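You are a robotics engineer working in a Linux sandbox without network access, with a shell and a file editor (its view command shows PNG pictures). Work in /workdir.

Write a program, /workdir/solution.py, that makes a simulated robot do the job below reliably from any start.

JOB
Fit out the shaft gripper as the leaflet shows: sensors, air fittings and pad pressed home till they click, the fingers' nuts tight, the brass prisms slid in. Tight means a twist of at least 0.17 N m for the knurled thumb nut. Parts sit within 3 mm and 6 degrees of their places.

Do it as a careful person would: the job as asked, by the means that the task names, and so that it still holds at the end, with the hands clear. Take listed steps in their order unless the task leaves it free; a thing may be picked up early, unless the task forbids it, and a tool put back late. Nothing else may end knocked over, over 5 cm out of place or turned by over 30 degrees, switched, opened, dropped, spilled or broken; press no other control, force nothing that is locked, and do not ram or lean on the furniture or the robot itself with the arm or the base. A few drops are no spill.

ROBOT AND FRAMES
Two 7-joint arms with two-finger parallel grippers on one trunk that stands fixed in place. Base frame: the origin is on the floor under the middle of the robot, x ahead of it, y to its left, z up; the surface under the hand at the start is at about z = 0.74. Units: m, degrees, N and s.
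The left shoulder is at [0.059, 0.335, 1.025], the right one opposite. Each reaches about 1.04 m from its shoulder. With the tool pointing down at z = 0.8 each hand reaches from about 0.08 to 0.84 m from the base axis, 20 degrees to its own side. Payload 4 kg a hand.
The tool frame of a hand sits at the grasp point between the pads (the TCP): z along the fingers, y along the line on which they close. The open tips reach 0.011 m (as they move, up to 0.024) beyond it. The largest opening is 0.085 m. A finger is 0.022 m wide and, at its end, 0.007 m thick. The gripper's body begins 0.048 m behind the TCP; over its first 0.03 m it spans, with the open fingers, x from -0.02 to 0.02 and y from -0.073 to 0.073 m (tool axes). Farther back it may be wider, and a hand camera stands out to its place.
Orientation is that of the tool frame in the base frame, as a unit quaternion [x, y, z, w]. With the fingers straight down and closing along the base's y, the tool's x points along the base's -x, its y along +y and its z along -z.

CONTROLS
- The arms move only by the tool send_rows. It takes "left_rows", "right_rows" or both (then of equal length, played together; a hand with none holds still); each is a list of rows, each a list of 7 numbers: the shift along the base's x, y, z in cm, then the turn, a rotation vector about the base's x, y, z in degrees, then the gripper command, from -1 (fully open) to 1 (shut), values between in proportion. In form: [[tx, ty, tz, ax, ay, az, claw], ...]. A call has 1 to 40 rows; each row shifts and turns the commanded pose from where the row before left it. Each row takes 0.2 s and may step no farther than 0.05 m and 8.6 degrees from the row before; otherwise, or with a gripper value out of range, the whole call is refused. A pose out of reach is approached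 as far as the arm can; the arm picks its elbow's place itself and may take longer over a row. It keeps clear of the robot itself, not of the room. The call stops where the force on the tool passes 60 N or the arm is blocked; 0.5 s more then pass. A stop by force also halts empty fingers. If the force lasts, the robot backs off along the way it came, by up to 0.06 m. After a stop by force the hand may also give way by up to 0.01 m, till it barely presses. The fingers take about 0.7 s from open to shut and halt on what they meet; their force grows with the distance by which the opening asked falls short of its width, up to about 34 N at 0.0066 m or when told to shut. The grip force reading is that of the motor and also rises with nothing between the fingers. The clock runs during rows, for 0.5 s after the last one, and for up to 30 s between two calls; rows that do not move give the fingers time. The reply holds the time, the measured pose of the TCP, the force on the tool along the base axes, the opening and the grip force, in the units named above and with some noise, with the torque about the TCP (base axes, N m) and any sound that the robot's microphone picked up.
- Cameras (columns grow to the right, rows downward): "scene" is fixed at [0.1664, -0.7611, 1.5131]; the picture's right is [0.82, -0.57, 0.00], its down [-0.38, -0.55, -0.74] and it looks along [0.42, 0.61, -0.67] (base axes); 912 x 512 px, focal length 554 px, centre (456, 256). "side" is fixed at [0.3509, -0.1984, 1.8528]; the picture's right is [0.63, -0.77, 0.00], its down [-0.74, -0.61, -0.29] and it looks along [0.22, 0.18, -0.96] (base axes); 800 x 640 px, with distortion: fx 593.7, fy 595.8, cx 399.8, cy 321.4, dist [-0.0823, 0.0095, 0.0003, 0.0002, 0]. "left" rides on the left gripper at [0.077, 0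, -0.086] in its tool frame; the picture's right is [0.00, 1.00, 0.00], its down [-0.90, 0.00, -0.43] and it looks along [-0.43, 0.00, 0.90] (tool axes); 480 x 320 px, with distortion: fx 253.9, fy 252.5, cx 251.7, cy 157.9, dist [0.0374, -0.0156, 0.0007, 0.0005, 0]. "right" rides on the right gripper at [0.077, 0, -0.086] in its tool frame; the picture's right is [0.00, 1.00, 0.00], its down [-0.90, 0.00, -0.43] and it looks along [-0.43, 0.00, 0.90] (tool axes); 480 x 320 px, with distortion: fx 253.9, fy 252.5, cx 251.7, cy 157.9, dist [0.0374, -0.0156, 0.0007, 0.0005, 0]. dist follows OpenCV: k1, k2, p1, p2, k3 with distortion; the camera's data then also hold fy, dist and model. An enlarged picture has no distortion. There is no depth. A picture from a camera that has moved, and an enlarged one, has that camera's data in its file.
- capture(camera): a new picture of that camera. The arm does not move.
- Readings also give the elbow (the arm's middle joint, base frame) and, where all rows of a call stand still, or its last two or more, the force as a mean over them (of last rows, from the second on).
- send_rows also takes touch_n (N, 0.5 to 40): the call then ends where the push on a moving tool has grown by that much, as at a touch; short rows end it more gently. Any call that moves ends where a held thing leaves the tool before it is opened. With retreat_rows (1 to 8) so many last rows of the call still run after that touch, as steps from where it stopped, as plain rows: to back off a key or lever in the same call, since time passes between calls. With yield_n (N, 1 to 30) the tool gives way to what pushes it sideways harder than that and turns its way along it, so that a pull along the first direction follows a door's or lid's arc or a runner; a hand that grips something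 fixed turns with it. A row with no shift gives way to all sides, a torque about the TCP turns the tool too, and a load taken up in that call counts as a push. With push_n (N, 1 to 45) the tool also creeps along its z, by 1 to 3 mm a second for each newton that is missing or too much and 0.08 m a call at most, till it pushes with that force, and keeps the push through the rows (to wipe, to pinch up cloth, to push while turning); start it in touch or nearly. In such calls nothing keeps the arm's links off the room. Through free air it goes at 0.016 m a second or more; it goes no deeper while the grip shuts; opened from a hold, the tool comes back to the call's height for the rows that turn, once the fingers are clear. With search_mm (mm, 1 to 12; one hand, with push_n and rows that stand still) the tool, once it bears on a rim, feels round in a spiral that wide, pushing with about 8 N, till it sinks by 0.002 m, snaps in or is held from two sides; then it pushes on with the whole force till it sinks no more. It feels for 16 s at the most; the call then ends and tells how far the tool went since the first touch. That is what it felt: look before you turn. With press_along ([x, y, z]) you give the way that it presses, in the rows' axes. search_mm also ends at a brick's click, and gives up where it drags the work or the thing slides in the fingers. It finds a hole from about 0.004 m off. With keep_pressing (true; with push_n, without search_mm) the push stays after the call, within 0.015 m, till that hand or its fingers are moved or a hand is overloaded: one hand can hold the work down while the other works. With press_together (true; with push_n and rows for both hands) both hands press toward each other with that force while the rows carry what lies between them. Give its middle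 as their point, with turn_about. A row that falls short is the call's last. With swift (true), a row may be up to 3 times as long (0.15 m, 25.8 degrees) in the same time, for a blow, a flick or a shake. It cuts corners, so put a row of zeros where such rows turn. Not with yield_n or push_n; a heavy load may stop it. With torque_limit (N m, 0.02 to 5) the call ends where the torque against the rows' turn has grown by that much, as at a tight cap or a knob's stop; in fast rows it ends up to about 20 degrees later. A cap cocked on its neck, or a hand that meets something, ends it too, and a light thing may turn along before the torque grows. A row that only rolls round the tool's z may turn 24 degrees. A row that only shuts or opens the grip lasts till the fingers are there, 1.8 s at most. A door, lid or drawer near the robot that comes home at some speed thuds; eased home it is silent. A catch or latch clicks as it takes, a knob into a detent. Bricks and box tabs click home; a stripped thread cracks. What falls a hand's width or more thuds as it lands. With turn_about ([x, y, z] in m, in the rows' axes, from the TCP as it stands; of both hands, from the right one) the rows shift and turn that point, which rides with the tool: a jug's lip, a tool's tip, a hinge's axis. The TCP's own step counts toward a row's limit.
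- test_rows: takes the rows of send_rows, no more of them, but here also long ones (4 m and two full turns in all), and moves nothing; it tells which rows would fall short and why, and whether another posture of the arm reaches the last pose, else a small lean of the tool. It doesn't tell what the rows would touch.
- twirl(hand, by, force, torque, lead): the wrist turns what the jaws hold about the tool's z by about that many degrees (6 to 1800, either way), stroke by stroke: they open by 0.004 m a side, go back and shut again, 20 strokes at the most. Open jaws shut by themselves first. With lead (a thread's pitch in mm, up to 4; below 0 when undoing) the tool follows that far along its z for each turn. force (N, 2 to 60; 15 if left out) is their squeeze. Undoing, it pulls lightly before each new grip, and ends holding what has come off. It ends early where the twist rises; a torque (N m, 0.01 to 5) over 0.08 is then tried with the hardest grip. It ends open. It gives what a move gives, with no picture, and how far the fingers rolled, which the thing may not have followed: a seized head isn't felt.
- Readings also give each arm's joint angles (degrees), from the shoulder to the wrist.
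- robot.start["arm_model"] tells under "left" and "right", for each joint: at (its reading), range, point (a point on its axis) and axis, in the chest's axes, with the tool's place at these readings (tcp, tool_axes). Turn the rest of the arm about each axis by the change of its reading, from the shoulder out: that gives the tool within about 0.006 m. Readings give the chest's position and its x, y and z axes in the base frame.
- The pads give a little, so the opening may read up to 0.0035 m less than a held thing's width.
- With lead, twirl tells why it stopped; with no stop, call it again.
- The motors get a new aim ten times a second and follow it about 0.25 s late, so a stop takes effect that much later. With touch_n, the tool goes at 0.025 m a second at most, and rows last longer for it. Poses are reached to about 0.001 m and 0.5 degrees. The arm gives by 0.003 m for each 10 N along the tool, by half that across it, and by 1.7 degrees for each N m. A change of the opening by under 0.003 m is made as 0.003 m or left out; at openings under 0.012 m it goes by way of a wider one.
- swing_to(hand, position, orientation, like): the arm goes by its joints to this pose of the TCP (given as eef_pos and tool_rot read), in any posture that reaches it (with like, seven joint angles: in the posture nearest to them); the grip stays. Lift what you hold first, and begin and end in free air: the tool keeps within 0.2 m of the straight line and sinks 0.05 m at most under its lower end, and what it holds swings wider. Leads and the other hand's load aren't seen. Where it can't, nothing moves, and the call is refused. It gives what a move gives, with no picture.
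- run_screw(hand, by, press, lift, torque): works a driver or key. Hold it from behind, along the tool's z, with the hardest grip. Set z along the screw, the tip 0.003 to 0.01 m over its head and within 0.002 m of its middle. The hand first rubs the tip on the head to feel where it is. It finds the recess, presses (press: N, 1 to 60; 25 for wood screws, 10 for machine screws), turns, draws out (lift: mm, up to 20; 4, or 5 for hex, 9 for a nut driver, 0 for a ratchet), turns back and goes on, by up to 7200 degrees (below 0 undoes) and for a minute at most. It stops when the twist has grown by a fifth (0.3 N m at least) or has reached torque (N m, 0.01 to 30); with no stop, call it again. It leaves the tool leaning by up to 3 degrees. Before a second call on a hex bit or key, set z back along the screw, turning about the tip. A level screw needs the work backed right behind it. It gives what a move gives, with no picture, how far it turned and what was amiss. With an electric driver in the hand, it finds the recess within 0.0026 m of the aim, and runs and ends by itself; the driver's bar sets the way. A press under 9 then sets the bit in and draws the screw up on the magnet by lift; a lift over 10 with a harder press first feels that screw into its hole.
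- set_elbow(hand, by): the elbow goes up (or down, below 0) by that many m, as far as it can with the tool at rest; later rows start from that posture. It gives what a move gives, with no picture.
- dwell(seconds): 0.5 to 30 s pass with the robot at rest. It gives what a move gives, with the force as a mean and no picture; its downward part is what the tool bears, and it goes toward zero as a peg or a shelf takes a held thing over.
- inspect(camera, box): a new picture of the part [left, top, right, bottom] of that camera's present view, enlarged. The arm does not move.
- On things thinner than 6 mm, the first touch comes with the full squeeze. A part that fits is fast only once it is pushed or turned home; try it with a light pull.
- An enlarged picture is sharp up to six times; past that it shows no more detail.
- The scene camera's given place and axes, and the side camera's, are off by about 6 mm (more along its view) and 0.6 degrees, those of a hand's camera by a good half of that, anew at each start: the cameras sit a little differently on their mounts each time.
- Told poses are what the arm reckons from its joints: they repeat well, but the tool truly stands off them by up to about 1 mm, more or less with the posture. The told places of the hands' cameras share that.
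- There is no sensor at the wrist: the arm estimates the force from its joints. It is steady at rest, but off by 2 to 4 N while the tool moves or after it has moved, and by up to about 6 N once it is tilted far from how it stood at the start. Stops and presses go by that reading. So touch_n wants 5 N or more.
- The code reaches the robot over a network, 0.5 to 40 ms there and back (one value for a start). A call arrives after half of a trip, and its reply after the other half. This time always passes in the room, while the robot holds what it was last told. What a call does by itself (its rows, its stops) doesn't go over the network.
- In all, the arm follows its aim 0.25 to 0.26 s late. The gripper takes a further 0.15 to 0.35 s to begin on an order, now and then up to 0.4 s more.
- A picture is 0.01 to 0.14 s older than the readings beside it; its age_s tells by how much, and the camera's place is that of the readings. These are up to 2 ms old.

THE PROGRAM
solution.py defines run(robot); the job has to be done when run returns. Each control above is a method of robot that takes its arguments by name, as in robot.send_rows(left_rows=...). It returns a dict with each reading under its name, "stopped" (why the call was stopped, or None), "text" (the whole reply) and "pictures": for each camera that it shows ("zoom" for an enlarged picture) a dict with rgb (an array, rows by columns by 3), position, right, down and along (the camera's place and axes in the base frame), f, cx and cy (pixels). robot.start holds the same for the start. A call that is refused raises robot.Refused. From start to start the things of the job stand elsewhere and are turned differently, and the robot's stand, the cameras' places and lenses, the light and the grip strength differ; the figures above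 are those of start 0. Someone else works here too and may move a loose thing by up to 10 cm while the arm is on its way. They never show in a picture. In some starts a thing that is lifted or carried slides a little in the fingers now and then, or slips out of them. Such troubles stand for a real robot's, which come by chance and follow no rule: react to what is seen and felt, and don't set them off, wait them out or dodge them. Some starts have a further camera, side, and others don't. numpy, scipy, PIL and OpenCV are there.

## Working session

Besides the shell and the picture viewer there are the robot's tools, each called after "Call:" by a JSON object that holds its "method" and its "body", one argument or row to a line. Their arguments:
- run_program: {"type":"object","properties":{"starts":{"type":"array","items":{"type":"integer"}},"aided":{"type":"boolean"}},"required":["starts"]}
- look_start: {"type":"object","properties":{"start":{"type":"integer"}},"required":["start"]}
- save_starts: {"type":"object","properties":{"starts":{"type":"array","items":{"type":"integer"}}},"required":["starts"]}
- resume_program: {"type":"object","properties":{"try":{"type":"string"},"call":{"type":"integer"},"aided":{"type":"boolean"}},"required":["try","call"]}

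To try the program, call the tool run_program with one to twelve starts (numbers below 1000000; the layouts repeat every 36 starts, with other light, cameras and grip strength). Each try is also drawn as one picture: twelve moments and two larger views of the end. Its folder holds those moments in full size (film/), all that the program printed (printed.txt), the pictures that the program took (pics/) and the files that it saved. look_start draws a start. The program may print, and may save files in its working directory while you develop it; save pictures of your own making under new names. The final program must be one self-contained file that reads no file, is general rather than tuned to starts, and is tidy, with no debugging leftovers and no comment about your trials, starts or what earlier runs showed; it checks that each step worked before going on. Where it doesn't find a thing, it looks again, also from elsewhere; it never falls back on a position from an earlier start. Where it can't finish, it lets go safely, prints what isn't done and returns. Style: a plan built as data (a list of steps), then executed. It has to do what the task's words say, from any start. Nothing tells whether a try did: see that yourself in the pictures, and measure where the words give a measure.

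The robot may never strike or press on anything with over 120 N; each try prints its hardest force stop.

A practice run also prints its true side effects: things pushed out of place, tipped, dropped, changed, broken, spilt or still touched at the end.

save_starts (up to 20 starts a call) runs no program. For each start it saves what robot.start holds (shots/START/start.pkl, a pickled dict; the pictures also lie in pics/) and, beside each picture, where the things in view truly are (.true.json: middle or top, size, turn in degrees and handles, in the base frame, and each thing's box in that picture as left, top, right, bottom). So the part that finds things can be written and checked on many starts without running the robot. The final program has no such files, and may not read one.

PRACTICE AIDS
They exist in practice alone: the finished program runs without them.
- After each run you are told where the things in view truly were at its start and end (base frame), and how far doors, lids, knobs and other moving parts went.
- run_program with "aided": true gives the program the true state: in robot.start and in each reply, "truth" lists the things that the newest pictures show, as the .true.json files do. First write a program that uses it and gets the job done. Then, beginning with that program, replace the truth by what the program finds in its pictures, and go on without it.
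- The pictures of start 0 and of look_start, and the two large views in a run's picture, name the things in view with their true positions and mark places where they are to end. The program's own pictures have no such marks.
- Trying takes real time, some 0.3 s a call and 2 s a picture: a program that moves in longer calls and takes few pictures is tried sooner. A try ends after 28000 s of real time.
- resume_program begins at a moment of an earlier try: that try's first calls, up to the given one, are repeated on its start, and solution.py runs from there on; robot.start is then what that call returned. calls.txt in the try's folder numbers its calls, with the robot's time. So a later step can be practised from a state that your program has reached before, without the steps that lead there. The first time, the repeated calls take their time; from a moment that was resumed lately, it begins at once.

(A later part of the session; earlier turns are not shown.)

Call:
{"method": "run_program", "body": {
  "starts": [1000,1001,1002,1003,1004,1005,1006,1007,1008,1009,1010,1011]
}}

```text
start 1000: the program ran to its end; ended at 2183 s after 1198 calls; force stops 0; side effects: none; picture: runs/035_start1000/film.png
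truly, at the start (base frame, m): gripper finger middle [0.403, -0.028, 0.776], turned -92.0 degrees; prism insert middle [0.76, -0.337, 0.758], turned 93.0 degrees; gripper finger middle [0.619, 0.313, 0.776], turned -51.0 degrees; prism insert middle [0.667, -0.425, 0.758], turned 94.0 degrees; gripper finger middle [0.791, 0.378, 0.776], turned 102.0 degrees; prism insert middle [0.556, -0.234, 0.758], turned 27.0 degrees; gripper finger middle [0.535, 0.232, 0.776], turned -170.0 degrees; prism insert middle [0.398, -0.208, 0.758], turned -124.0 degrees; knurled thumb nut middle [0.49, 0.418, 0.752], turned 94.0 degrees; knurled thumb nut middle [0.759, 0.06, 0.752], turned 103.0 degrees; knurled thumb nut middle [0.335, 0.053, 0.752], turned -51.0 degrees; knurled thumb nut middle [0.604, 0.159, 0.752], turned -58.0 degrees; proximity sensor middle [0.691, -0.228, 0.775], turned -105.0 degrees; throttle valve middle [0.472, -0.166, 0.758], turned -80.0 degrees; air silencer middle [0.459, -0.045, 0.76], turned -161.0 degrees; proximity sensor middle [0.676, -0.282, 0.775], turned -105.0 degrees
truly, at the end (base frame, m): gripper finger middle [0.595, 0.041, 0.836], turned -90.0 degrees; prism insert middle [0.667, 0.0, 0.854], turned -90.0 degrees; gripper finger middle [0.667, 0.041, 0.836], turned -90.0 degrees; prism insert middle [0.595, -0.059, 0.854], turned 90.0 degrees; gripper finger middle [0.595, -0.101, 0.836], turned 90.0 degrees; prism insert middle [0.668, -0.059, 0.854], turned 90.0 degrees; gripper finger middle [0.667, -0.101, 0.836], turned 90.0 degrees; prism insert middle [0.595, 0.0, 0.854], turned -90.0 degrees; knurled thumb nut middle [0.595, 0.063, 0.824], turned -47.0 degrees; knurled thumb nut middle [0.595, -0.123, 0.824], turned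 -3.0 degrees; knurled thumb nut middle [0.667, -0.123, 0.824], turned -54.0 degrees; knurled thumb nut middle [0.667, 0.063, 0.824], turned -168.0 degrees; proximity sensor middle [0.631, -0.092, 0.823], turned -90.0 degrees; throttle valve middle [0.549, -0.055, 0.788], turned -81.0 degrees; air silencer middle [0.549, 0.045, 0.791], turned 168.0 degrees; proximity sensor middle [0.631, 0.032, 0.823], turned -75.0 degrees
Trouble: the finger slipped out of the jaws.
Screwed a nut onto the back left stud with a twist of 0.17 N m.
Screwed a nut onto the back right stud with a twist of 0.20 N m.
Screwed a nut onto the front left stud with a twist of 0.17 N m.
Screwed a nut onto the front right stud with a twist of 0.17 N m.
Trouble: the prism slipped out of the jaws.
The shaft gripper is fitted out.

start 1001: the program ran to its end; ended at 2108 s after 1203 calls; force stops 0; side effects: none; picture: runs/035_start1001/film.png
truly, at the start (base frame, m): gripper finger middle [0.759, 0.062, 0.776], turned 90.0 degrees; prism insert middle [0.762, -0.04, 0.758], turned 51.0 degrees; gripper finger middle [0.824, 0.44, 0.776], turned -179.0 degrees; prism insert middle [0.524, -0.235, 0.758], turned 7.0 degrees; gripper finger middle [0.723, 0.28, 0.776], turned 180.0 degrees; prism insert middle [0.708, -0.371, 0.758], turned 49.0 degrees; gripper finger middle [0.501, 0.253, 0.776], turned -59.0 degrees; prism insert middle [0.59, -0.295, 0.758], turned -2.0 degrees; knurled thumb nut middle [0.566, 0.315, 0.752], turned -158.0 degrees; knurled thumb nut middle [0.38, 0.28, 0.752], turned 144.0 degrees; knurled thumb nut middle [0.354, 0.048, 0.752], turned 167.0 degrees; knurled thumb nut middle [0.738, 0.371, 0.752], turned 33.0 degrees; proximity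 sensor middle [0.746, -0.224, 0.775], turned -88.0 degrees; throttle valve middle [0.465, -0.064, 0.758], turned 120.0 degrees; air silencer middle [0.665, -0.306, 0.76], turned 162.0 degrees; proximity sensor middle [0.747, -0.28, 0.775], turned -88.0 degrees
truly, at the end (base frame, m): gripper finger middle [0.667, -0.101, 0.836], turned 90.0 degrees; prism insert middle [0.595, -0.059, 0.854], turned 90.0 degrees; gripper finger middle [0.595, -0.101, 0.836], turned 90.0 degrees; prism insert middle [0.667, -0.059, 0.854], turned 90.0 degrees; gripper finger middle [0.595, 0.041, 0.836], turned -90.0 degrees; prism insert middle [0.596, -0.001, 0.854], turned -90.0 degrees; gripper finger middle [0.667, 0.041, 0.836], turned -90.0 degrees; prism insert middle [0.667, -0.001, 0.854], turned -90.0 degrees; knurled thumb nut middle [0.667, 0.063, 0.824], turned 124.0 degrees; knurled thumb nut middle [0.667, -0.123, 0.824], turned 109.0 degrees; knurled thumb nut middle [0.595, 0.063, 0.824], turned 133.0 degrees; knurled thumb nut middle [0.595, -0.123, 0.824], turned -92.0 degrees; proximity sensor middle [0.631, -0.092, 0.823], turned -75.0 degrees; throttle valve middle [0.549, -0.005, 0.788], turned 152.0 degrees; air silencer middle [0.549, -0.105, 0.791], turned 163.0 degrees; proximity sensor middle [0.631, 0.032, 0.823], turned -60.0 degrees
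Screwed a nut onto the back left stud with a twist of 0.24 N m.
Screwed a nut onto the back right stud with a twist of 0.23 N m.
Screwed a nut onto the front left stud with a twist of 0.21 N m.
Screwed a nut onto the front right stud with a twist of 0.20 N m.
Trouble: the prism is not between the jaws.
The shaft gripper is fitted out.

start 1002: the program ran to its end; ended at 2098 s after 1174 calls; force stops 0; side effects: none; picture: runs/035_start1002/film.png
truly, at the start (base frame, m): gripper finger middle [0.4, 0.214, 0.776], turned 103.0 degrees; prism insert middle [0.631, -0.001, 0.758], turned 45.0 degrees; gripper finger middle [0.678, 0.423, 0.776], turned 176.0 degrees; prism insert middle [0.807, -0.239, 0.758], turned 159.0 degrees; gripper finger middle [0.609, 0.643, 0.776], turned -75.0 degrees; prism insert middle [0.667, -0.279, 0.758], turned -46.0 degrees; gripper finger middle [0.718, 0.555, 0.776], turned -103.0 degrees; prism insert middle [0.604, -0.136, 0.758], turned -144.0 degrees; knurled thumb nut middle [0.522, 0.329, 0.752], turned -49.0 degrees; knurled thumb nut middle [0.441, 0.329, 0.752], turned 19.0 degrees; knurled thumb nut middle [0.59, 0.342, 0.752], turned 33.0 degrees; knurled thumb nut middle [0.725, 0.329, 0.752], turned -174.0 degrees; proximity sensor middle [0.673, -0.097, 0.775], turned -62.0 degrees; throttle valve middle [0.74, 0.165, 0.758], turned 47.0 degrees; air silencer middle [0.457, -0.054, 0.76], turned 130.0 degrees; proximity sensor middle [0.699, -0.146, 0.775], turned -62.0 degrees
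truly, at the end (base frame, m): gripper finger middle [0.595, 0.099, 0.836], turned 90.0 degrees; prism insert middle [0.667, 0.141, 0.854], turned 90.0 degrees; gripper finger middle [0.667, 0.099, 0.836], turned 90.0 degrees; prism insert middle [0.595, 0.141, 0.854], turned 90.0 degrees; gripper finger middle [0.667, 0.241, 0.836], turned -90.0 degrees; prism insert middle [0.596, 0.199, 0.854], turned -90.0 degrees; gripper finger middle [0.595, 0.241, 0.836], turned -90.0 degrees; prism insert middle [0.667, 0.199, 0.854], turned -90.0 degrees; knurled thumb nut middle [0.667, 0.077, 0.824], turned -114.0 degrees; knurled thumb nut middle [0.595, 0.077, 0.824], turned -112.0 degrees; knurled thumb nut middle [0.595, 0.263, 0.824], turned -50.0 degrees; knurled thumb nut middle [0.667, 0.263, 0.824], turned 88.0 degrees; proximity sensor middle [0.631, 0.232, 0.823], turned -45.0 degrees; throttle valve middle [0.549, 0.195, 0.788], turned 47.0 degrees; air silencer middle [0.549, 0.245, 0.791], turned 174.0 degrees; proximity sensor middle [0.631, 0.108, 0.823], turned -30.0 degrees
Screwed a nut onto the back left stud with a twist of 0.21 N m.
Screwed a nut onto the back right stud with a twist of 0.28 N m.
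Screwed a nut onto the front left stud with a twist of 0.25 N m.
Screwed a nut onto the front right stud with a twist of 0.25 N m.
Trouble: the prism is not between the jaws.
Trouble: the prism slipped out of the jaws.
The shaft gripper is fitted out.

start 1003: the program ran to its end; ended at 2339 s after 1255 calls; force stops 0; side effects: none; picture: runs/035_start1003/film.png
truly, at the start (base frame, m): gripper finger middle [0.454, 0.115, 0.776], turned -112.0 degrees; prism insert middle [0.665, -0.185, 0.758], turned 113.0 degrees; gripper finger middle [0.56, 0.289, 0.776], turned 45.0 degrees; prism insert middle [0.44, -0.265, 0.758], turned 108.0 degrees; gripper finger middle [0.403, 0.381, 0.776], turned 24.0 degrees; prism insert middle [0.535, -0.149, 0.758], turned -45.0 degrees; gripper finger middle [0.777, 0.314, 0.776], turned 159.0 degrees; prism insert middle [0.479, -0.062, 0.758], turned 18.0 degrees; knurled thumb nut middle [0.786, -0.07, 0.752], turned 63.0 degrees; knurled thumb nut middle [0.663, 0.185, 0.752], turned 152.0 degrees; knurled thumb nut middle [0.76, 0.208, 0.752], turned -112.0 degrees; knurled thumb nut middle [0.68, 0.333, 0.752], turned -14.0 degrees; proximity sensor middle [0.75, -0.213, 0.775], turned -97.0 degrees; throttle valve middle [0.91, -0.225, 0.758], turned 83.0 degrees; air silencer middle [0.71, -0.141, 0.76], turned 0.0 degrees; proximity sensor middle [0.744, -0.268, 0.775], turned -97.0 degrees
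truly, at the end (base frame, m): gripper finger middle [0.717, 0.091, 0.836], turned -90.0 degrees; prism insert middle [0.717, -0.009, 0.854], turned 90.0 degrees; gripper finger middle [0.717, -0.051, 0.836], turned 90.0 degrees; prism insert middle [0.645, -0.009, 0.854], turned 90.0 degrees; gripper finger middle [0.645, 0.091, 0.836], turned -91.0 degrees; prism insert middle [0.717, 0.049, 0.854], turned -90.0 degrees; gripper finger middle [0.645, -0.051, 0.836], turned 90.0 degrees; prism insert middle [0.645, 0.049, 0.854], turned -90.0 degrees; knurled thumb nut middle [0.717, -0.073, 0.824], turned 104.0 degrees; knurled thumb nut middle [0.645, -0.073, 0.824], turned 87.0 degrees; knurled thumb nut middle [0.645, 0.113, 0.824], turned 163.0 degrees; knurled thumb nut middle [0.717, 0.113, 0.824], turned -140.0 degrees; proximity sensor middle [0.681, 0.082, 0.823], turned -75.0 degrees; throttle valve middle [0.599, -0.005, 0.788], turned 38.0 degrees; air silencer middle [0.599, 0.095, 0.791], turned -45.0 degrees; proximity sensor middle [0.681, -0.042, 0.823], turned -74.0 degrees
Screwed a nut onto the back left stud with a twist of 0.18 N m.
Screwed a nut onto the back right stud with a twist of 0.20 N m.
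Screwed a nut onto the front left stud with a twist of 0.18 N m.
Screwed a nut onto the front right stud with a twist of 0.21 N m.
The shaft gripper is fitted out.

start 1004: the program ran to its end; ended at 2267 s after 1291 calls; force stops 0; side effects: none; picture: runs/035_start1004/film.png
truly, at the start (base frame, m): gripper finger middle [0.461, -0.016, 0.776], turned 7.0 degrees; prism insert middle [0.58, -0.374, 0.758], turned 29.0 degrees; gripper finger middle [0.594, 0.304, 0.776], turned -157.0 degrees; prism insert middle [0.596, -0.462, 0.758], turned -170.0 degrees; gripper finger middle [0.586, 0.123, 0.776], turned 18.0 degrees; prism insert middle [0.647, -0.539, 0.758], turned -11.0 degrees; gripper finger middle [0.724, 0.38, 0.776], turned -5.0 degrees; prism insert middle [0.688, -0.372, 0.758], turned 12.0 degrees; knurled thumb nut middle [0.727, 0.212, 0.752], turned 169.0 degrees; knurled thumb nut middle [0.647, 0.199, 0.752], turned 144.0 degrees; knurled thumb nut middle [0.474, 0.134, 0.752], turned -130.0 degrees; knurled thumb nut middle [0.795, 0.254, 0.752], turned -106.0 degrees; proximity sensor middle [0.708, -0.25, 0.775], turned -88.0 degrees; throttle valve middle [0.83, -0.212, 0.758], turned -109.0 degrees; air silencer middle [0.782, -0.316, 0.76], turned 151.0 degrees; proximity sensor middle [0.71, -0.306, 0.775], turned -88.0 degrees
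truly, at the end (base frame, m): gripper finger middle [0.717, -0.009, 0.836], turned -90.0 degrees; prism insert middle [0.717, -0.109, 0.854], turned 90.0 degrees; gripper finger middle [0.645, -0.009, 0.836], turned -90.0 degrees; prism insert middle [0.717, -0.051, 0.854], turned -90.0 degrees; gripper finger middle [0.717, -0.151, 0.836], turned 90.0 degrees; prism insert middle [0.645, -0.051, 0.854], turned -90.0 degrees; gripper finger middle [0.644, -0.151, 0.836], turned 90.0 degrees; prism insert middle [0.645, -0.109, 0.854], turned 90.0 degrees; knurled thumb nut middle [0.645, 0.013, 0.824], turned 101.0 degrees; knurled thumb nut middle [0.717, 0.013, 0.824], turned 80.0 degrees; knurled thumb nut middle [0.717, -0.173, 0.824], turned -120.0 degrees; knurled thumb nut middle [0.645, -0.173, 0.824], turned 143.0 degrees; proximity sensor middle [0.681, -0.142, 0.823], turned -83.0 degrees; throttle valve middle [0.599, -0.105, 0.788], turned -124.0 degrees; air silencer middle [0.599, -0.005, 0.791], turned 150.0 degrees; proximity sensor middle [0.681, -0.018, 0.823], turned -60.0 degrees
Screwed a nut onto the back left stud with a twist of 0.20 N m.
Screwed a nut onto the back right stud with a twist of 0.20 N m.
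Trouble: the thumb nut slipped out of the jaws.
Trouble: the thumb nut slipped out of the jaws.
Trouble: the thumb nut slipped out of the jaws.
Screwed a nut onto the front left stud with a twist of 0.23 N m.
Screwed a nut onto the front right stud with a twist of 0.23 N m.
Trouble: the prism slipped out of the jaws.
The shaft gripper is fitted out.

start 1005: the program ran to its end; ended at 2259 s after 1267 calls; force stops 0; side effects: none; picture: runs/035_start1005/film.png
truly, at the start (base frame, m): gripper finger middle [0.664, 0.195, 0.776], turned -180.0 degrees; prism insert middle [0.637, -0.351, 0.758], turned 17.0 degrees; gripper finger middle [0.735, 0.317, 0.776], turned 7.0 degrees; prism insert middle [0.518, -0.291, 0.758], turned 6.0 degrees; gripper finger middle [0.436, 0.039, 0.776], turned 31.0 degrees; prism insert middle [0.777, -0.114, 0.758], turned -79.0 degrees; gripper finger middle [0.82, 0.414, 0.776], turned 96.0 degrees; prism insert middle [0.49, -0.363, 0.758], turned 127.0 degrees; knurled thumb nut middle [0.66, 0.276, 0.752], turned 112.0 degrees; knurled thumb nut middle [0.452, 0.289, 0.752], turned 141.0 degrees; knurled thumb nut middle [0.76, 0.478, 0.752], turned -142.0 degrees; knurled thumb nut middle [0.672, 0.466, 0.752], turned -30.0 degrees; proximity sensor middle [0.779, -0.186, 0.775], turned -98.0 degrees; throttle valve middle [0.708, -0.151, 0.758], turned 46.0 degrees; air silencer middle [0.482, -0.089, 0.76], turned -64.0 degrees; proximity sensor middle [0.771, -0.242, 0.775], turned -98.0 degrees
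truly, at the end (base frame, m): gripper finger middle [0.717, 0.091, 0.836], turned -90.0 degrees; prism insert middle [0.718, -0.009, 0.854], turned 90.0 degrees; gripper finger middle [0.645, -0.051, 0.836], turned 90.0 degrees; prism insert middle [0.718, 0.049, 0.854], turned -90.0 degrees; gripper finger middle [0.717, -0.051, 0.836], turned 90.0 degrees; prism insert middle [0.645, -0.009, 0.854], turned 90.0 degrees; gripper finger middle [0.645, 0.091, 0.836], turned -90.0 degrees; prism insert middle [0.645, 0.049, 0.854], turned -90.0 degrees; knurled thumb nut middle [0.645, 0.113, 0.824], turned 19.0 degrees; knurled thumb nut middle [0.717, -0.073, 0.824], turned 136.0 degrees; knurled thumb nut middle [0.645, -0.073, 0.824], turned 109.0 degrees; knurled thumb nut middle [0.717, 0.113, 0.824], turned -137.0 degrees; proximity sensor middle [0.681, -0.042, 0.823], turned -76.0 degrees; throttle valve middle [0.599, -0.005, 0.788], turned 2.0 degrees; air silencer middle [0.599, 0.095, 0.791], turned -18.0 degrees; proximity sensor middle [0.681, 0.082, 0.823], turned -75.0 degrees
Trouble: the finger slipped out of the jaws.
Trouble: the finger slipped out of the jaws.
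Screwed a nut onto the back left stud with a twist of 0.18 N m.
Screwed a nut onto the back right stud with a twist of 0.19 N m.
Screwed a nut onto the front left stud with a twist of 0.20 N m.
Screwed a nut onto the front right stud with a twist of 0.18 N m.
The shaft gripper is fitted out.

start 1006: the program ran to its end; ended at 2433 s after 1397 calls; force stops 0; side effects: none; picture: runs/035_start1006/film.png
truly, at the start (base frame, m): gripper finger middle [0.663, 0.416, 0.776], turned -7.0 degrees; prism insert middle [0.548, -0.031, 0.758], turned 173.0 degrees; gripper finger middle [0.665, 0.283, 0.776], turned -148.0 degrees; prism insert middle [0.568, 0.106, 0.758], turned 167.0 degrees; gripper finger middle [0.754, 0.307, 0.776], turned 71.0 degrees; prism insert middle [0.741, -0.339, 0.758], turned -149.0 degrees; gripper finger middle [0.783, 0.462, 0.776], turned 169.0 degrees; prism insert middle [0.783, -0.284, 0.758], turned 68.0 degrees; knurled thumb nut middle [0.533, 0.352, 0.752], turned 140.0 degrees; knurled thumb nut middle [0.525, 0.217, 0.752], turned -179.0 degrees; knurled thumb nut middle [0.547, 0.543, 0.752], turned -113.0 degrees; knurled thumb nut middle [0.816, 0.363, 0.752], turned -23.0 degrees; proximity sensor middle [0.757, -0.131, 0.775], turned -77.0 degrees; throttle valve middle [0.567, -0.106, 0.758], turned 20.0 degrees; air silencer middle [0.686, -0.227, 0.76], turned -141.0 degrees; proximity sensor middle [0.77, -0.186, 0.775], turned -77.0 degrees
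truly, at the end (base frame, m): gripper finger middle [0.696, 0.141, 0.836], turned -90.0 degrees; prism insert middle [0.767, 0.099, 0.854], turned -90.0 degrees; gripper finger middle [0.767, 0.141, 0.836], turned -90.0 degrees; prism insert middle [0.767, 0.041, 0.854], turned 90.0 degrees; gripper finger middle [0.767, -0.001, 0.836], turned 90.0 degrees; prism insert middle [0.695, 0.1, 0.854], turned -90.0 degrees; gripper finger middle [0.695, -0.001, 0.836], turned 90.0 degrees; prism insert middle [0.695, 0.041, 0.854], turned 90.0 degrees; knurled thumb nut middle [0.695, 0.163, 0.824], turned 16.0 degrees; knurled thumb nut middle [0.767, -0.023, 0.824], turned 127.0 degrees; knurled thumb nut middle [0.767, 0.163, 0.824], turned 136.0 degrees; knurled thumb nut middle [0.695, -0.023, 0.824], turned -147.0 degrees; proximity sensor middle [0.731, 0.132, 0.823], turned -75.0 degrees; throttle valve middle [0.649, 0.045, 0.788], turned 20.0 degrees; air silencer middle [0.649, 0.145, 0.791], turned -141.0 degrees; proximity sensor middle [0.731, 0.008, 0.823], turned -60.0 degrees
Trouble: the throttle valve is no longer where it was.
Trouble: the finger slipped out of the jaws.
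Screwed a nut onto the back left stud with a twist of 0.17 N m.
Screwed a nut onto the back right stud with a twist of 0.20 N m.
Screwed a nut onto the front left stud with a twist of 0.20 N m.
Screwed a nut onto the front right stud with a twist of 0.21 N m.
The shaft gripper is fitted out.

start 1007: the program ran to its end; ended at 2231 s after 1286 calls; force stops 0; side effects: none; picture: runs/035_start1007/film.png
truly, at the start (base frame, m): gripper finger middle [0.711, 0.364, 0.776], turned 95.0 degrees; prism insert middle [0.531, -0.387, 0.758], turned -7.0 degrees; gripper finger middle [0.566, 0.455, 0.776], turned -53.0 degrees; prism insert middle [0.732, 0.009, 0.758], turned -159.0 degrees; gripper finger middle [0.634, 0.308, 0.776], turned 51.0 degrees; prism insert middle [0.615, -0.093, 0.758], turned 74.0 degrees; gripper finger middle [0.732, 0.287, 0.776], turned 6.0 degrees; prism insert middle [0.364, -0.162, 0.758], turned 129.0 degrees; knurled thumb nut middle [0.484, 0.257, 0.752], turned 168.0 degrees; knurled thumb nut middle [0.398, 0.136, 0.752], turned 124.0 degrees; knurled thumb nut middle [0.493, 0.394, 0.752], turned 152.0 degrees; knurled thumb nut middle [0.765, 0.452, 0.752], turned 147.0 degrees; proximity sensor middle [0.669, -0.165, 0.775], turned -84.0 degrees; throttle valve middle [0.407, 0.045, 0.758], turned -5.0 degrees; air silencer middle [0.53, -0.149, 0.76], turned -38.0 degrees; proximity sensor middle [0.674, -0.22, 0.775], turned -84.0 degrees
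truly, at the end (base frame, m): gripper finger middle [0.667, -0.001, 0.836], turned 90.0 degrees; prism insert middle [0.595, 0.041, 0.854], turned 90.0 degrees; gripper finger middle [0.667, 0.141, 0.836], turned -90.0 degrees; prism insert middle [0.595, 0.099, 0.854], turned -90.0 degrees; gripper finger middle [0.595, -0.001, 0.836], turned 90.0 degrees; prism insert middle [0.667, 0.04, 0.854], turned 90.0 degrees; gripper finger middle [0.595, 0.141, 0.836], turned -90.0 degrees; prism insert middle [0.668, 0.099, 0.854], turned -90.0 degrees; knurled thumb nut middle [0.667, 0.163, 0.824], turned 90.0 degrees; knurled thumb nut middle [0.667, -0.023, 0.824], turned 91.0 degrees; knurled thumb nut middle [0.595, 0.163, 0.824], turned 13.0 degrees; knurled thumb nut middle [0.595, -0.023, 0.824], turned 131.0 degrees; proximity sensor middle [0.631, 0.008, 0.823], turned -75.0 degrees; throttle valve middle [0.549, 0.095, 0.788], turned -8.0 degrees; air silencer middle [0.549, 0.145, 0.791], turned 7.0 degrees; proximity sensor middle [0.631, 0.132, 0.823], turned -46.0 degrees
Trouble: the throttle valve slipped out of the jaws, perhaps onto its seat.
Trouble: the throttle valve is not on its seat.
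Screwed a nut onto the back left stud with a twist of 0.17 N m.
Screwed a nut onto the back right stud with a twist of 0.22 N m.
Screwed a nut onto the front left stud with a twist of 0.21 N m.
Trouble: the thumb nut slipped out of the jaws.
Screwed a nut onto the front right stud with a twist of 0.20 N m.
Trouble: the prism slipped out of the jaws.
The shaft gripper is fitted out.

start 1008: the program ran to its end; ended at 2046 s after 1156 calls; force stops 0; side effects: none; picture: runs/035_start1008/film.png
truly, at the start (base frame, m): gripper finger middle [0.447, 0.243, 0.776], turned 25.0 degrees; prism insert middle [0.528, -0.458, 0.758], turned -56.0 degrees; gripper finger middle [0.622, 0.179, 0.776], turned -156.0 degrees; prism insert middle [0.477, -0.393, 0.758], turned -92.0 degrees; gripper finger middle [0.548, 0.062, 0.776], turned -110.0 degrees; prism insert middle [0.543, -0.529, 0.758], turned 178.0 degrees; gripper finger middle [0.666, 0.274, 0.776], turned -145.0 degrees; prism insert middle [0.612, -0.29, 0.758], turned -28.0 degrees; knurled thumb nut middle [0.848, 0.211, 0.752], turned 36.0 degrees; knurled thumb nut middle [0.729, -0.211, 0.752], turned -160.0 degrees; knurled thumb nut middle [0.737, 0.128, 0.752], turned -151.0 degrees; knurled thumb nut middle [0.76, 0.022, 0.752], turned -165.0 degrees; proximity sensor middle [0.643, -0.358, 0.775], turned -96.0 degrees; throttle valve middle [0.723, -0.534, 0.758], turned -62.0 degrees; air silencer middle [0.816, -0.401, 0.76], turned -142.0 degrees; proximity sensor middle [0.637, -0.413, 0.775], turned -96.0 degrees
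truly, at the end (base frame, m): gripper finger middle [0.667, -0.201, 0.836], turned 90.0 degrees; prism insert middle [0.667, -0.159, 0.854], turned 90.0 degrees; gripper finger middle [0.595, -0.201, 0.836], turned 90.0 degrees; prism insert middle [0.595, -0.101, 0.854], turned -90.0 degrees; gripper finger middle [0.667, -0.059, 0.836], turned -90.0 degrees; prism insert middle [0.667, -0.1, 0.854], turned -90.0 degrees; gripper finger middle [0.595, -0.059, 0.836], turned -90.0 degrees; prism insert middle [0.595, -0.159, 0.854], turned 90.0 degrees; knurled thumb nut middle [0.595, -0.223, 0.824], turned -138.0 degrees; knurled thumb nut middle [0.667, -0.037, 0.824], turned -112.0 degrees; knurled thumb nut middle [0.595, -0.037, 0.824], turned 91.0 degrees; knurled thumb nut middle [0.667, -0.223, 0.824], turned 153.0 degrees; proximity sensor middle [0.631, -0.192, 0.823], turned -75.0 degrees; throttle valve middle [0.549, -0.105, 0.788], turned -32.0 degrees; air silencer middle [0.549, -0.205, 0.791], turned -146.0 degrees; proximity sensor middle [0.631, -0.068, 0.823], turned -60.0 degrees
Screwed a nut onto the back left stud with a twist of 0.28 N m.
Screwed a nut onto the back right stud with a twist of 0.26 N m.
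Screwed a nut onto the front left stud with a twist of 0.29 N m.
Trouble: the thumb nut slipped out of the jaws.
Screwed a nut onto the front right stud with a twist of 0.28 N m.
The shaft gripper is fitted out.

start 1009: the program ran to its end; ended at 2140 s after 1180 calls; force stops 0; side effects: none; picture: runs/035_start1009/film.png
truly, at the start (base frame, m): gripper finger middle [0.493, 0.36, 0.776], turned -77.0 degrees; prism insert middle [0.437, -0.278, 0.758], turned 20.0 degrees; gripper finger middle [0.606, 0.349, 0.776], turned -155.0 degrees; prism insert middle [0.532, -0.3, 0.758], turned -18.0 degrees; gripper finger middle [0.469, 0.181, 0.776], turned -116.0 degrees; prism insert middle [0.541, -0.064, 0.758], turned 53.0 degrees; gripper finger middle [0.701, 0.525, 0.776], turned 102.0 degrees; prism insert middle [0.615, -0.034, 0.758], turned 90.0 degrees; knurled thumb nut middle [0.742, 0.453, 0.752], turned 162.0 degrees; knurled thumb nut middle [0.557, 0.472, 0.752], turned 29.0 degrees; knurled thumb nut middle [0.678, 0.426, 0.752], turned 40.0 degrees; knurled thumb nut middle [0.576, 0.413, 0.752], turned 125.0 degrees; proximity sensor middle [0.685, -0.091, 0.775], turned -81.0 degrees; throttle valve middle [0.537, -0.151, 0.758], turned -35.0 degrees; air silencer middle [0.35, -0.001, 0.76], turned 53.0 degrees; proximity sensor middle [0.693, -0.147, 0.775], turned -81.0 degrees
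truly, at the end (base frame, m): gripper finger middle [0.595, 0.191, 0.836], turned -90.0 degrees; prism insert middle [0.595, 0.149, 0.854], turned -90.0 degrees; gripper finger middle [0.595, 0.049, 0.836], turned 90.0 degrees; prism insert middle [0.595, 0.091, 0.854], turned 90.0 degrees; gripper finger middle [0.667, 0.191, 0.836], turned -90.0 degrees; prism insert middle [0.667, 0.149, 0.854], turned -90.0 degrees; gripper finger middle [0.667, 0.049, 0.836], turned 90.0 degrees; prism insert middle [0.667, 0.091, 0.854], turned 90.0 degrees; knurled thumb nut middle [0.667, 0.027, 0.824], turned 146.0 degrees; knurled thumb nut middle [0.667, 0.213, 0.824], turned -118.0 degrees; knurled thumb nut middle [0.595, 0.027, 0.824], turned -102.0 degrees; knurled thumb nut middle [0.595, 0.213, 0.824], turned -2.0 degrees; proximity sensor middle [0.631, 0.182, 0.823], turned -61.0 degrees; throttle valve middle [0.549, 0.145, 0.788], turned -5.0 degrees; air silencer middle [0.549, 0.195, 0.791], turned 99.0 degrees; proximity sensor middle [0.631, 0.058, 0.823], turned -74.0 degrees
Trouble: the thumb nut slipped out of the jaws.
Screwed a nut onto the back left stud with a twist of 0.24 N m.
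Trouble: the thumb nut slipped out of the jaws.
Screwed a nut onto the back right stud with a twist of 0.25 N m.
Screwed a nut onto the front left stud with a twist of 0.20 N m.
Screwed a nut onto the front right stud with a twist of 0.20 N m.
The shaft gripper is fitted out.

start 1010: the program ran to its end; ended at 2111 s after 1183 calls; force stops 0; side effects: none; picture: runs/035_start1010/film.png
truly, at the start (base frame, m): gripper finger middle [0.526, 0.267, 0.776], turned 91.0 degrees; prism insert middle [0.745, -0.015, 0.758], turned 64.0 degrees; gripper finger middle [0.537, 0.404, 0.776], turned -54.0 degrees; prism insert middle [0.597, -0.144, 0.758], turned -83.0 degrees; gripper finger middle [0.756, 0.445, 0.776], turned 170.0 degrees; prism insert middle [0.415, -0.177, 0.758], turned 47.0 degrees; gripper finger middle [0.674, 0.355, 0.776], turned 43.0 degrees; prism insert middle [0.606, -0.387, 0.758], turned 37.0 degrees; knurled thumb nut middle [0.59, 0.233, 0.752], turned -59.0 degrees; knurled thumb nut middle [0.631, 0.545, 0.752], turned -32.0 degrees; knurled thumb nut middle [0.482, 0.19, 0.752], turned 6.0 degrees; knurled thumb nut middle [0.819, 0.5, 0.752], turned 86.0 degrees; proximity sensor middle [0.681, -0.117, 0.775], turned -66.0 degrees; throttle valve middle [0.738, 0.141, 0.758], turned -127.0 degrees; air silencer middle [0.614, -0.304, 0.76], turned -21.0 degrees; proximity sensor middle [0.704, -0.168, 0.775], turned -66.0 degrees
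truly, at the end (base frame, m): gripper finger middle [0.667, -0.001, 0.836], turned 90.0 degrees; prism insert middle [0.595, 0.041, 0.854], turned 90.0 degrees; gripper finger middle [0.667, 0.141, 0.836], turned -90.0 degrees; prism insert middle [0.596, 0.1, 0.854], turned -90.0 degrees; gripper finger middle [0.596, 0.141, 0.836], turned -90.0 degrees; prism insert middle [0.668, 0.099, 0.854], turned -90.0 degrees; gripper finger middle [0.595, -0.001, 0.836], turned 90.0 degrees; prism insert middle [0.667, 0.041, 0.854], turned 90.0 degrees; knurled thumb nut middle [0.595, 0.163, 0.824], turned -93.0 degrees; knurled thumb nut middle [0.667, -0.023, 0.824], turned -141.0 degrees; knurled thumb nut middle [0.667, 0.163, 0.824], turned -102.0 degrees; knurled thumb nut middle [0.595, -0.023, 0.824], turned -52.0 degrees; proximity sensor middle [0.631, 0.132, 0.823], turned -45.0 degrees; throttle valve middle [0.549, 0.045, 0.788], turned -172.0 degrees; air silencer middle [0.549, 0.145, 0.791], turned -21.0 degrees; proximity sensor middle [0.631, 0.008, 0.823], turned -45.0 degrees
Screwed a nut onto the back left stud with a twist of 0.17 N m.
Screwed a nut onto the back right stud with a twist of 0.22 N m.
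Screwed a nut onto the front left stud with a twist of 0.20 N m.
Screwed a nut onto the front right stud with a twist of 0.20 N m.
The shaft gripper is fitted out.

start 1011: the program ran to its end; ended at 2268 s after 1311 calls; force stops 0; side effects: none; picture: runs/035_start1011/film.png
truly, at the start (base frame, m): gripper finger middle [0.478, 0.214, 0.776], turned 135.0 degrees; prism insert middle [0.517, -0.057, 0.758], turned -152.0 degrees; gripper finger middle [0.855, 0.352, 0.776], turned -74.0 degrees; prism insert middle [0.535, -0.308, 0.758], turned 158.0 degrees; gripper finger middle [0.658, 0.326, 0.776], turned -95.0 degrees; prism insert middle [0.521, 0.019, 0.758], turned 144.0 degrees; gripper finger middle [0.764, 0.604, 0.776], turned -14.0 degrees; prism insert middle [0.83, -0.304, 0.758], turned -38.0 degrees; knurled thumb nut middle [0.704, 0.433, 0.752], turned 83.0 degrees; knurled thumb nut middle [0.67, 0.532, 0.752], turned -12.0 degrees; knurled thumb nut middle [0.938, 0.403, 0.752], turned 174.0 degrees; knurled thumb nut middle [0.779, 0.305, 0.752], turned -176.0 degrees; proximity sensor middle [0.733, -0.111, 0.775], turned -112.0 degrees; throttle valve middle [0.57, 0.257, 0.758], turned -21.0 degrees; air silencer middle [0.718, -0.041, 0.76], turned -65.0 degrees; proximity sensor middle [0.713, -0.163, 0.775], turned -112.0 degrees
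truly, at the end (base frame, m): gripper finger middle [0.767, 0.049, 0.836], turned 90.0 degrees; prism insert middle [0.767, 0.15, 0.854], turned -90.0 degrees; gripper finger middle [0.695, 0.192, 0.836], turned -90.0 degrees; prism insert middle [0.695, 0.15, 0.854], turned -90.0 degrees; gripper finger middle [0.767, 0.191, 0.836], turned -90.0 degrees; prism insert middle [0.767, 0.091, 0.854], turned 90.0 degrees; gripper finger middle [0.695, 0.049, 0.836], turned 90.0 degrees; prism insert middle [0.695, 0.091, 0.854], turned 89.0 degrees; knurled thumb nut middle [0.767, 0.027, 0.824], turned 26.0 degrees; knurled thumb nut middle [0.695, 0.213, 0.824], turned -158.0 degrees; knurled thumb nut middle [0.695, 0.027, 0.824], turned 162.0 degrees; knurled thumb nut middle [0.767, 0.213, 0.824], turned 98.0 degrees; proximity sensor middle [0.731, 0.058, 0.823], turned -105.0 degrees; throttle valve middle [0.649, 0.146, 0.788], turned -22.0 degrees; air silencer middle [0.649, 0.196, 0.791], turned -20.0 degrees; proximity sensor middle [0.731, 0.182, 0.823], turned -90.0 degrees
Screwed a nut onto the back left stud with a twist of 0.28 N m.
Screwed a nut onto the back right stud with a twist of 0.23 N m.
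Screwed a nut onto the front left stud with a twist of 0.28 N m.
Screwed a nut onto the front right stud with a twist of 0.30 N m.
Trouble: the prism is no longer where it was.
The shaft gripper is fitted out.
```

```bash
cd /workdir; md5sum solution.py /tmp/final_a.py; wc -l solution.py; ls runs | tail -15; ls runs/035_start1000
```

```text
50418237fa062ef2af6e6671a9603fd7  solution.py
50418237fa062ef2af6e6671a9603fd7  /tmp/final_a.py
2134 solution.py
034_start93
034_start94
034_start95
035_start1000
035_start1001
035_start1002
035_start1003
035_start1004
035_start1005
035_start1006
035_start1007
035_start1008
035_start1009
035_start1010
035_start1011
calls.txt
film
film.png
pics
printed.txt
solution.py
```

View /workdir/runs/035_start1000/film.png

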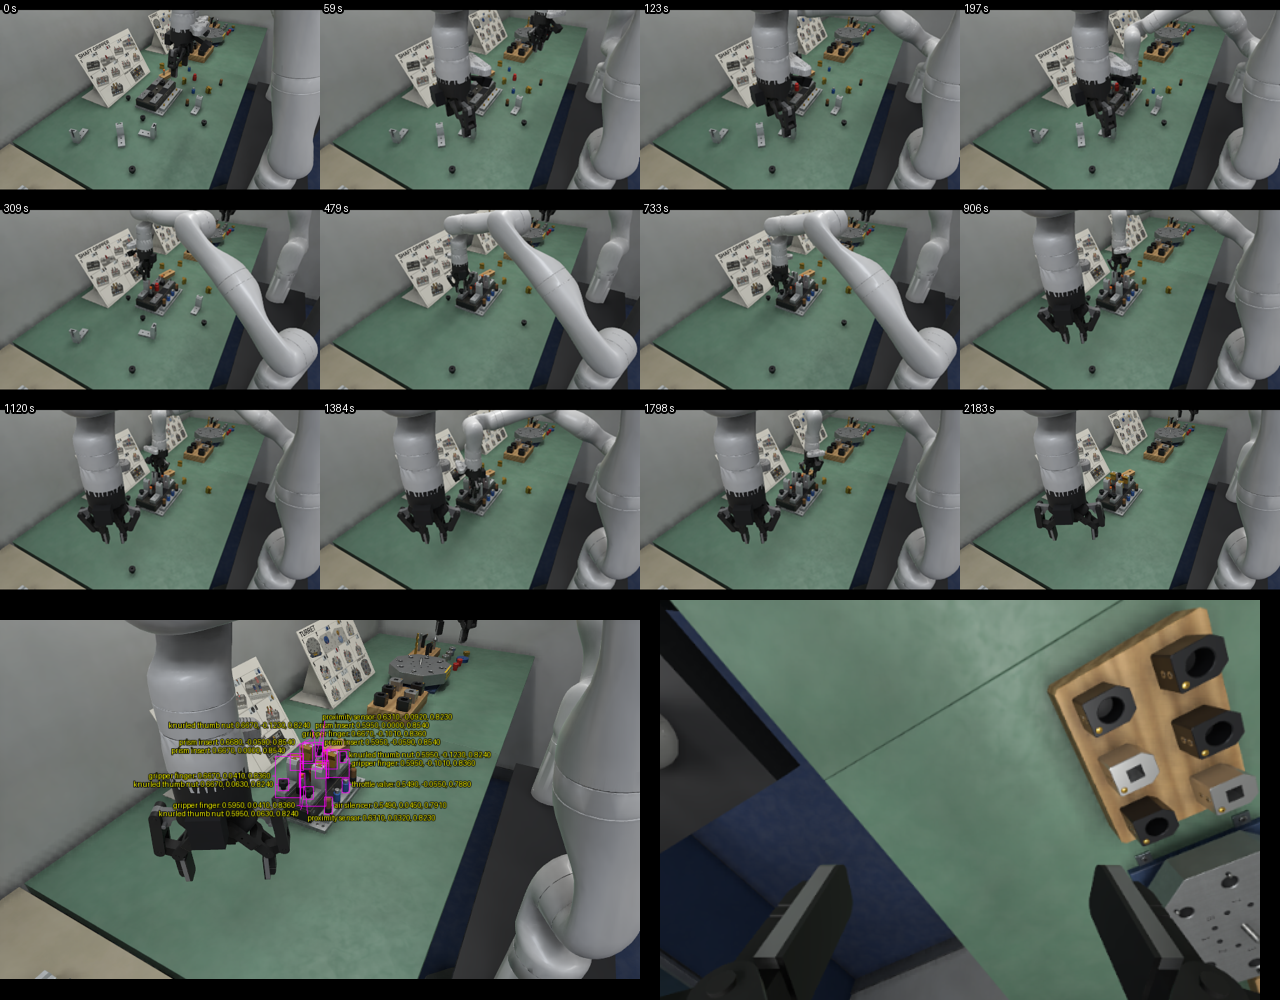

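```bash
cd /workdir; cat runs/035_start1000/printed.txt | head -60; ls runs/035_start1000/film; grep -n "def \|^class " solution.py | head -200
```

```text
Trouble: the finger slipped out of the jaws.
Screwed a nut onto the back left stud with a twist of 0.17 N m.
Screwed a nut onto the back right stud with a twist of 0.20 N m.
Screwed a nut onto the front left stud with a twist of 0.17 N m.
Screwed a nut onto the front right stud with a twist of 0.17 N m.
Trouble: the prism slipped out of the jaws.
The shaft gripper is fitted out.
00_0s.png
01_59s.png
02_123s.png
03_197s.png
04_309s.png
05_479s.png
06_733s.png
07_906s.png
08_1120s.png
09_1384s.png
10_1798s.png
11_2183s.png
24:def pose(xyz=(0, 0, 0), rotvec=(0, 0, 0)):
32:def flat(x, y, z, yaw=0.0):
36:def inverse(T):
43:def apply(T, points):
47:def shifted(T, by):
53:def raised(T, dz):
57:def turned(T, rotvec, about=None):
63:def turn_between(A, B):
68:def yaw_of(T):
72:def tilt_of(T):
76:def wrap(angle):
80:def norm(v):
84:def unit(v):
89:def dot(a, b):
93:def angle_between(a, b):
97:def least_turn(a, b):
102:def ramp(value, zero, one):
108:class Solid:
111:    def __init__(self, corners_mm, colour, edges=True):
125:    def skin(self, spacing):
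134:    def distance(self, points):
138:    def hides(self, eye, points, grow):
147:def box(x0, x1, y0, y1, z0, z1, colour, edges=True):
151:def extrusion(profile_xz, y0, y1, colour):
155:def bevelled_post(x, y, half_x, half_y, bevel, z0, z1, colour):
161:class Lathe(Solid):
164:    def __init__(self, profile_mm, colour, x=0.0, y=0.0, sides=20):
171:    def outline(self, eye):
183:def along_lines(lines, spacing):
192:def along_ring(x, y, z, radius, spacing):
198:class Shape:
201:    def __init__(self, solids, rims=(), spacing=0.8):
215:    def skin(self):
223:    def skin_seen_from(self, eye):
229:    def _sharp(self, samples):
238:    def distance(self, points):
241:    def depth_of(self, points):
247:    def hides(self, eye, points, grow):
256:    def edges_seen_from(self, eye, thin=1):
270:def make_body():
286:def make_finger():
296:def make_prism():
297:    def tapered(xs, half, xs_end):
306:def make_jaw():
340:def tip_depth(opening):
345:def jaw_poses(opening):
349:def outside(shape):
354:def palm_outline():
359:def jaws_outline(opening):
365:def hand_outline(opening):
372:class View:
375:    def __init__(self, picture, tool, camera_in_tool, opening):
386:    def lighten(self):
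390:    def pixels(self, in_camera):
393:    def project(self, points):
396:    def inside(self, pixels, border=2.0):
399:    def on_level(self, pixels, z):
404:    def colours(self, pixels, blur=0.6):
409:    def covered(self, covers=()):
418:    def unhidden(self, points, covers=()):
428:def lookup(image, pixels):
438:class Matches:
441:    def __init__(self, view, shape, in_camera, reach, covers=()):
468:    def residuals(self, in_camera):
471:    def weights(self, residuals, tight):
475:    def support(self):
481:def support_of(matches):
485:def fit_edges(sightings, poses_of, sigma, reaches, start=None):
496:        def residuals(at):
512:def colour_maps(view):
519:        def tint(low, high, saturation):
539:def coloured_spots(view, T, skin, covers):
548:def colour_agreement(view, shape, T, covers):
554:def depth_inside(mask):
558:def unexplained(view, known, widest):
564:def changed(view, earlier, known):
575:def blobs(view, mask, z, smallest, largest):
584:class Matcher:
587:    def __init__(self, view, shape, place, radius, pixel):
605:    def _small(self, image):
608:    def _slide(self, pixels, keys, count):
613:    def eye_for(self, T):
616:    def best_shift(self, T, covers):
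630:class Found:
638:    def score(self):
642:    def evidence(self):
646:def best_of(fits):
659:def refine(views, shape, T, sigma, reaches, covers=(), axes=None):
666:    def moved(x):
676:def best_matches(view, shape, attitudes, place, radius, covers, count, pixel):
682:    def put(T, pixel_of_middle):
693:def recognise(view, shape, attitudes, place, radius, covers=(), sigma=ON_BENCH, pixel=MM):
699:def all_round(T, step):
703:def spot_body(view):
726:def any_way_up(is_round):
732:def sunk(shape, T, things):
740:def levelled(kind, T):
750:def locate(views, kind, places, covers):
756:    def likeliest(fits, deepest):
759:    def jointly(poses, sigma=FREE):
793:class Trouble(Exception):
797:class DeadEnd(Trouble):
801:def pointing_down(x, y, z, yaw=0.0):
806:def backed(T, distance):
811:def lean_and_yaw(T):
817:def steps_along(poses, turn_pace=8.5):
827:class Hand:
828:    def __init__(self, robot, name):
839:    def read(self, reply):
851:    def camera_in_tool(self):
855:    def holds(self):
859:    def clicks(self):
864:    def to_wrist(self, tools):
867:    def posture(self, tools):
882:    def effort(self, tools, lift):
900:    def eased(self, T):
909:    def viewpoint(self, point, distance, roll):
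921:    def send(self, steps, **options):
931:    def hold_still(self, rows=2):
934:    def path(self, goals, pace):
950:    def steps_through(self, goals, pace=ROW_SHIFT):
953:    def play(self, steps):
959:    def move(self, *goals):
962:    def settle_at(self, goal):
969:    def swing(self, goal):
974:    def feel(self, *goals, touch=6.0):
980:    def press(self, force, deepest, free):
998:    def set_opening(self, opening, wait=True):
1005:    def look(self, points=None, margin=0.0):
1029:class Grip:
1040:def pinches(across, width, *points):
1047:class Kind:
1059:    def round(self):
1064:class Step:
1070:    def __str__(self):
1110:def on_body(x, y, z, yaw=0.0):
1136:class Thing:
1143:    def middle(self):
1147:    def upright(self):
1151:    def fallen(self):
1156:def rests_of(kind):
1172:def coarse_grid():
1177:def bare_and_foreign(overviews, known):
1194:class Room:
1197:    def __init__(self, foreign, things):
1209:    def _add(self, solid, T):
1221:    def _cells(points):
1224:    def _depth(self, heights, points, margin):
1229:    def blocks(self, points):
1232:    def lift_needed(self, points):
1235:    def cost(self, points):
1252:class Grasp:
1258:    def width(self):
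1262:    def let_go(self):
1268:    def cramping(self, room, tool, gap):
1276:def grasps_of(kind, for_seating):
1292:class Transfer:
1302:def cheapest(costs, extra, limit):
1314:def plan_transfer(hands, thing, goals, room, onward=None, best=Transfer(np.inf)):
1335:            def at_pick(i):
1340:            def at_put(j):
1350:def tips_on(tool, point):
1356:def swept(points, way):
1361:def plan_drag(hands, thing, room):
1369:    def efforts(tools):
1372:    def possible(tools, outline):
1389:def plan_stroke(hands, seat, room):
1410:class Workplace:
1413:    def __init__(self, robot):
1426:    def standing(self, but=None):
1433:    def room(self, but=None):
1439:    def station(hand, place):
1443:    def park(self, hand):
1450:    def use(self, hand):
1456:    def travel(self, hand, goal, load=(), descend=True):
1471:    def nearest_hand(self, point):
1474:    def face(self, point, distance, roll):
1485:    def body_in_view(view):
1494:    def find_body(self):
1504:    def calibrate(self, hand):
1515:        def error(x):
1518:        def body(x):
1521:        def jaws_in_camera(x):
1524:        def all_in_camera(x):
1539:    def enter_body(self, T):
1541:        def moved(before):
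1547:    def follow_body(self, views, reach, covers=()):
1556:    def refind_body(self):
1569:    def enter(self, thing):
1573:    def overview(self, hand):
1585:    def sightings(self, view, shape, attitudes, mask, patch):
1599:    def scan(self, view, kind, rests, new=False):
1609:    def find_holder(self, view):
1621:    def map_bench(self):
1626:    def look_from(self, hand, place):
1632:    def survey(self):
1649:    def study(self, view, kind, new):
1665:    def lookouts(self, kind, near):
1667:        def round_about(*ways):
1671:        def from_stations(stations, disregarded):
```

```bash
cd /workdir; grep -n -i "twist\|TIGHT\|twirl" solution.py; wc -l src/*
```

```text
471:    def weights(self, residuals, tight):
472:        spread = max(0.6, self.reach * tight)
503:        for tight in (1.0, 0.5, 0.25, 0.15, 0.15):
504:            w = np.concatenate([m.weights(e, tight) for m, e in zip(matches, np.split(r + J @ step, cuts))])
876:        swing, twist, roll = self.side * np.degrees(np.arctan2(
880:                         twist, angle_between(forearm, z), roll])
890:        twist, bend, roll = np.abs(self.posture(tools)[4:])
893:                + 30 * ramp(bend, 30, 15) + 30 * ramp(bend, MOST_BEND - 10, MOST_BEND) + 30 * ramp(twist, 95, 125))
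897:        efforts[able] = np.where((bend < MOST_BEND) & (twist < 125), cost, np.inf)
1236:        """Nothing where the points are well clear, more the tighter it is, infinite where they would touch."""
1269:        """How tight it is at a tool pose for the hand, which opens by a gap there."""
1713:NUT_WIDTH, THREAD, PITCH, TIGHT = 24.6 * MM, 6 * MM, 1 * MM, 0.17
1714:READINGS = 18   # of the twist, to be averaged
1768:            self.tighten(step)
2065:    def tighten(self, step):
2066:        """Runs a nut down its stud and turns on, till the twist is felt and the nut is seen to be down."""
2078:        twist = self.turn_nut(hand, stroke, height)
2083:        if height > HOME or twist < TIGHT:
2084:            raise Trouble("the nut is not tight")
2085:        print(f"Screwed a nut {step.place} with a twist of {twist:.2f} N m.")
2088:        """Turns a nut briskly down from a height, then slowly on until it resists; tells the twist that it took."""
2089:        lead, twists = PITCH * norm(turn_between(stroke[0], stroke[-1])) / 360, []
2090:        while len(twists) < READINGS or (len(twists) < 3 * READINGS and np.mean(twists[-READINGS:]) < TIGHT):
2098:                twists += list(self.slow_stroke(hand, stroke) - self.slow_stroke(hand, stroke))
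2099:        return np.mean(twists[-READINGS:])
   103 src/a_geom.py
   156 src/b_shape.py
   108 src/c_kit.py
   140 src/d_fit.py
   273 src/e_find.py
   241 src/f_hand.py
   110 src/g_plan.py
   270 src/h_bench.py
   312 src/i_look.py
   452 src/j_job.py
  2165 total
```

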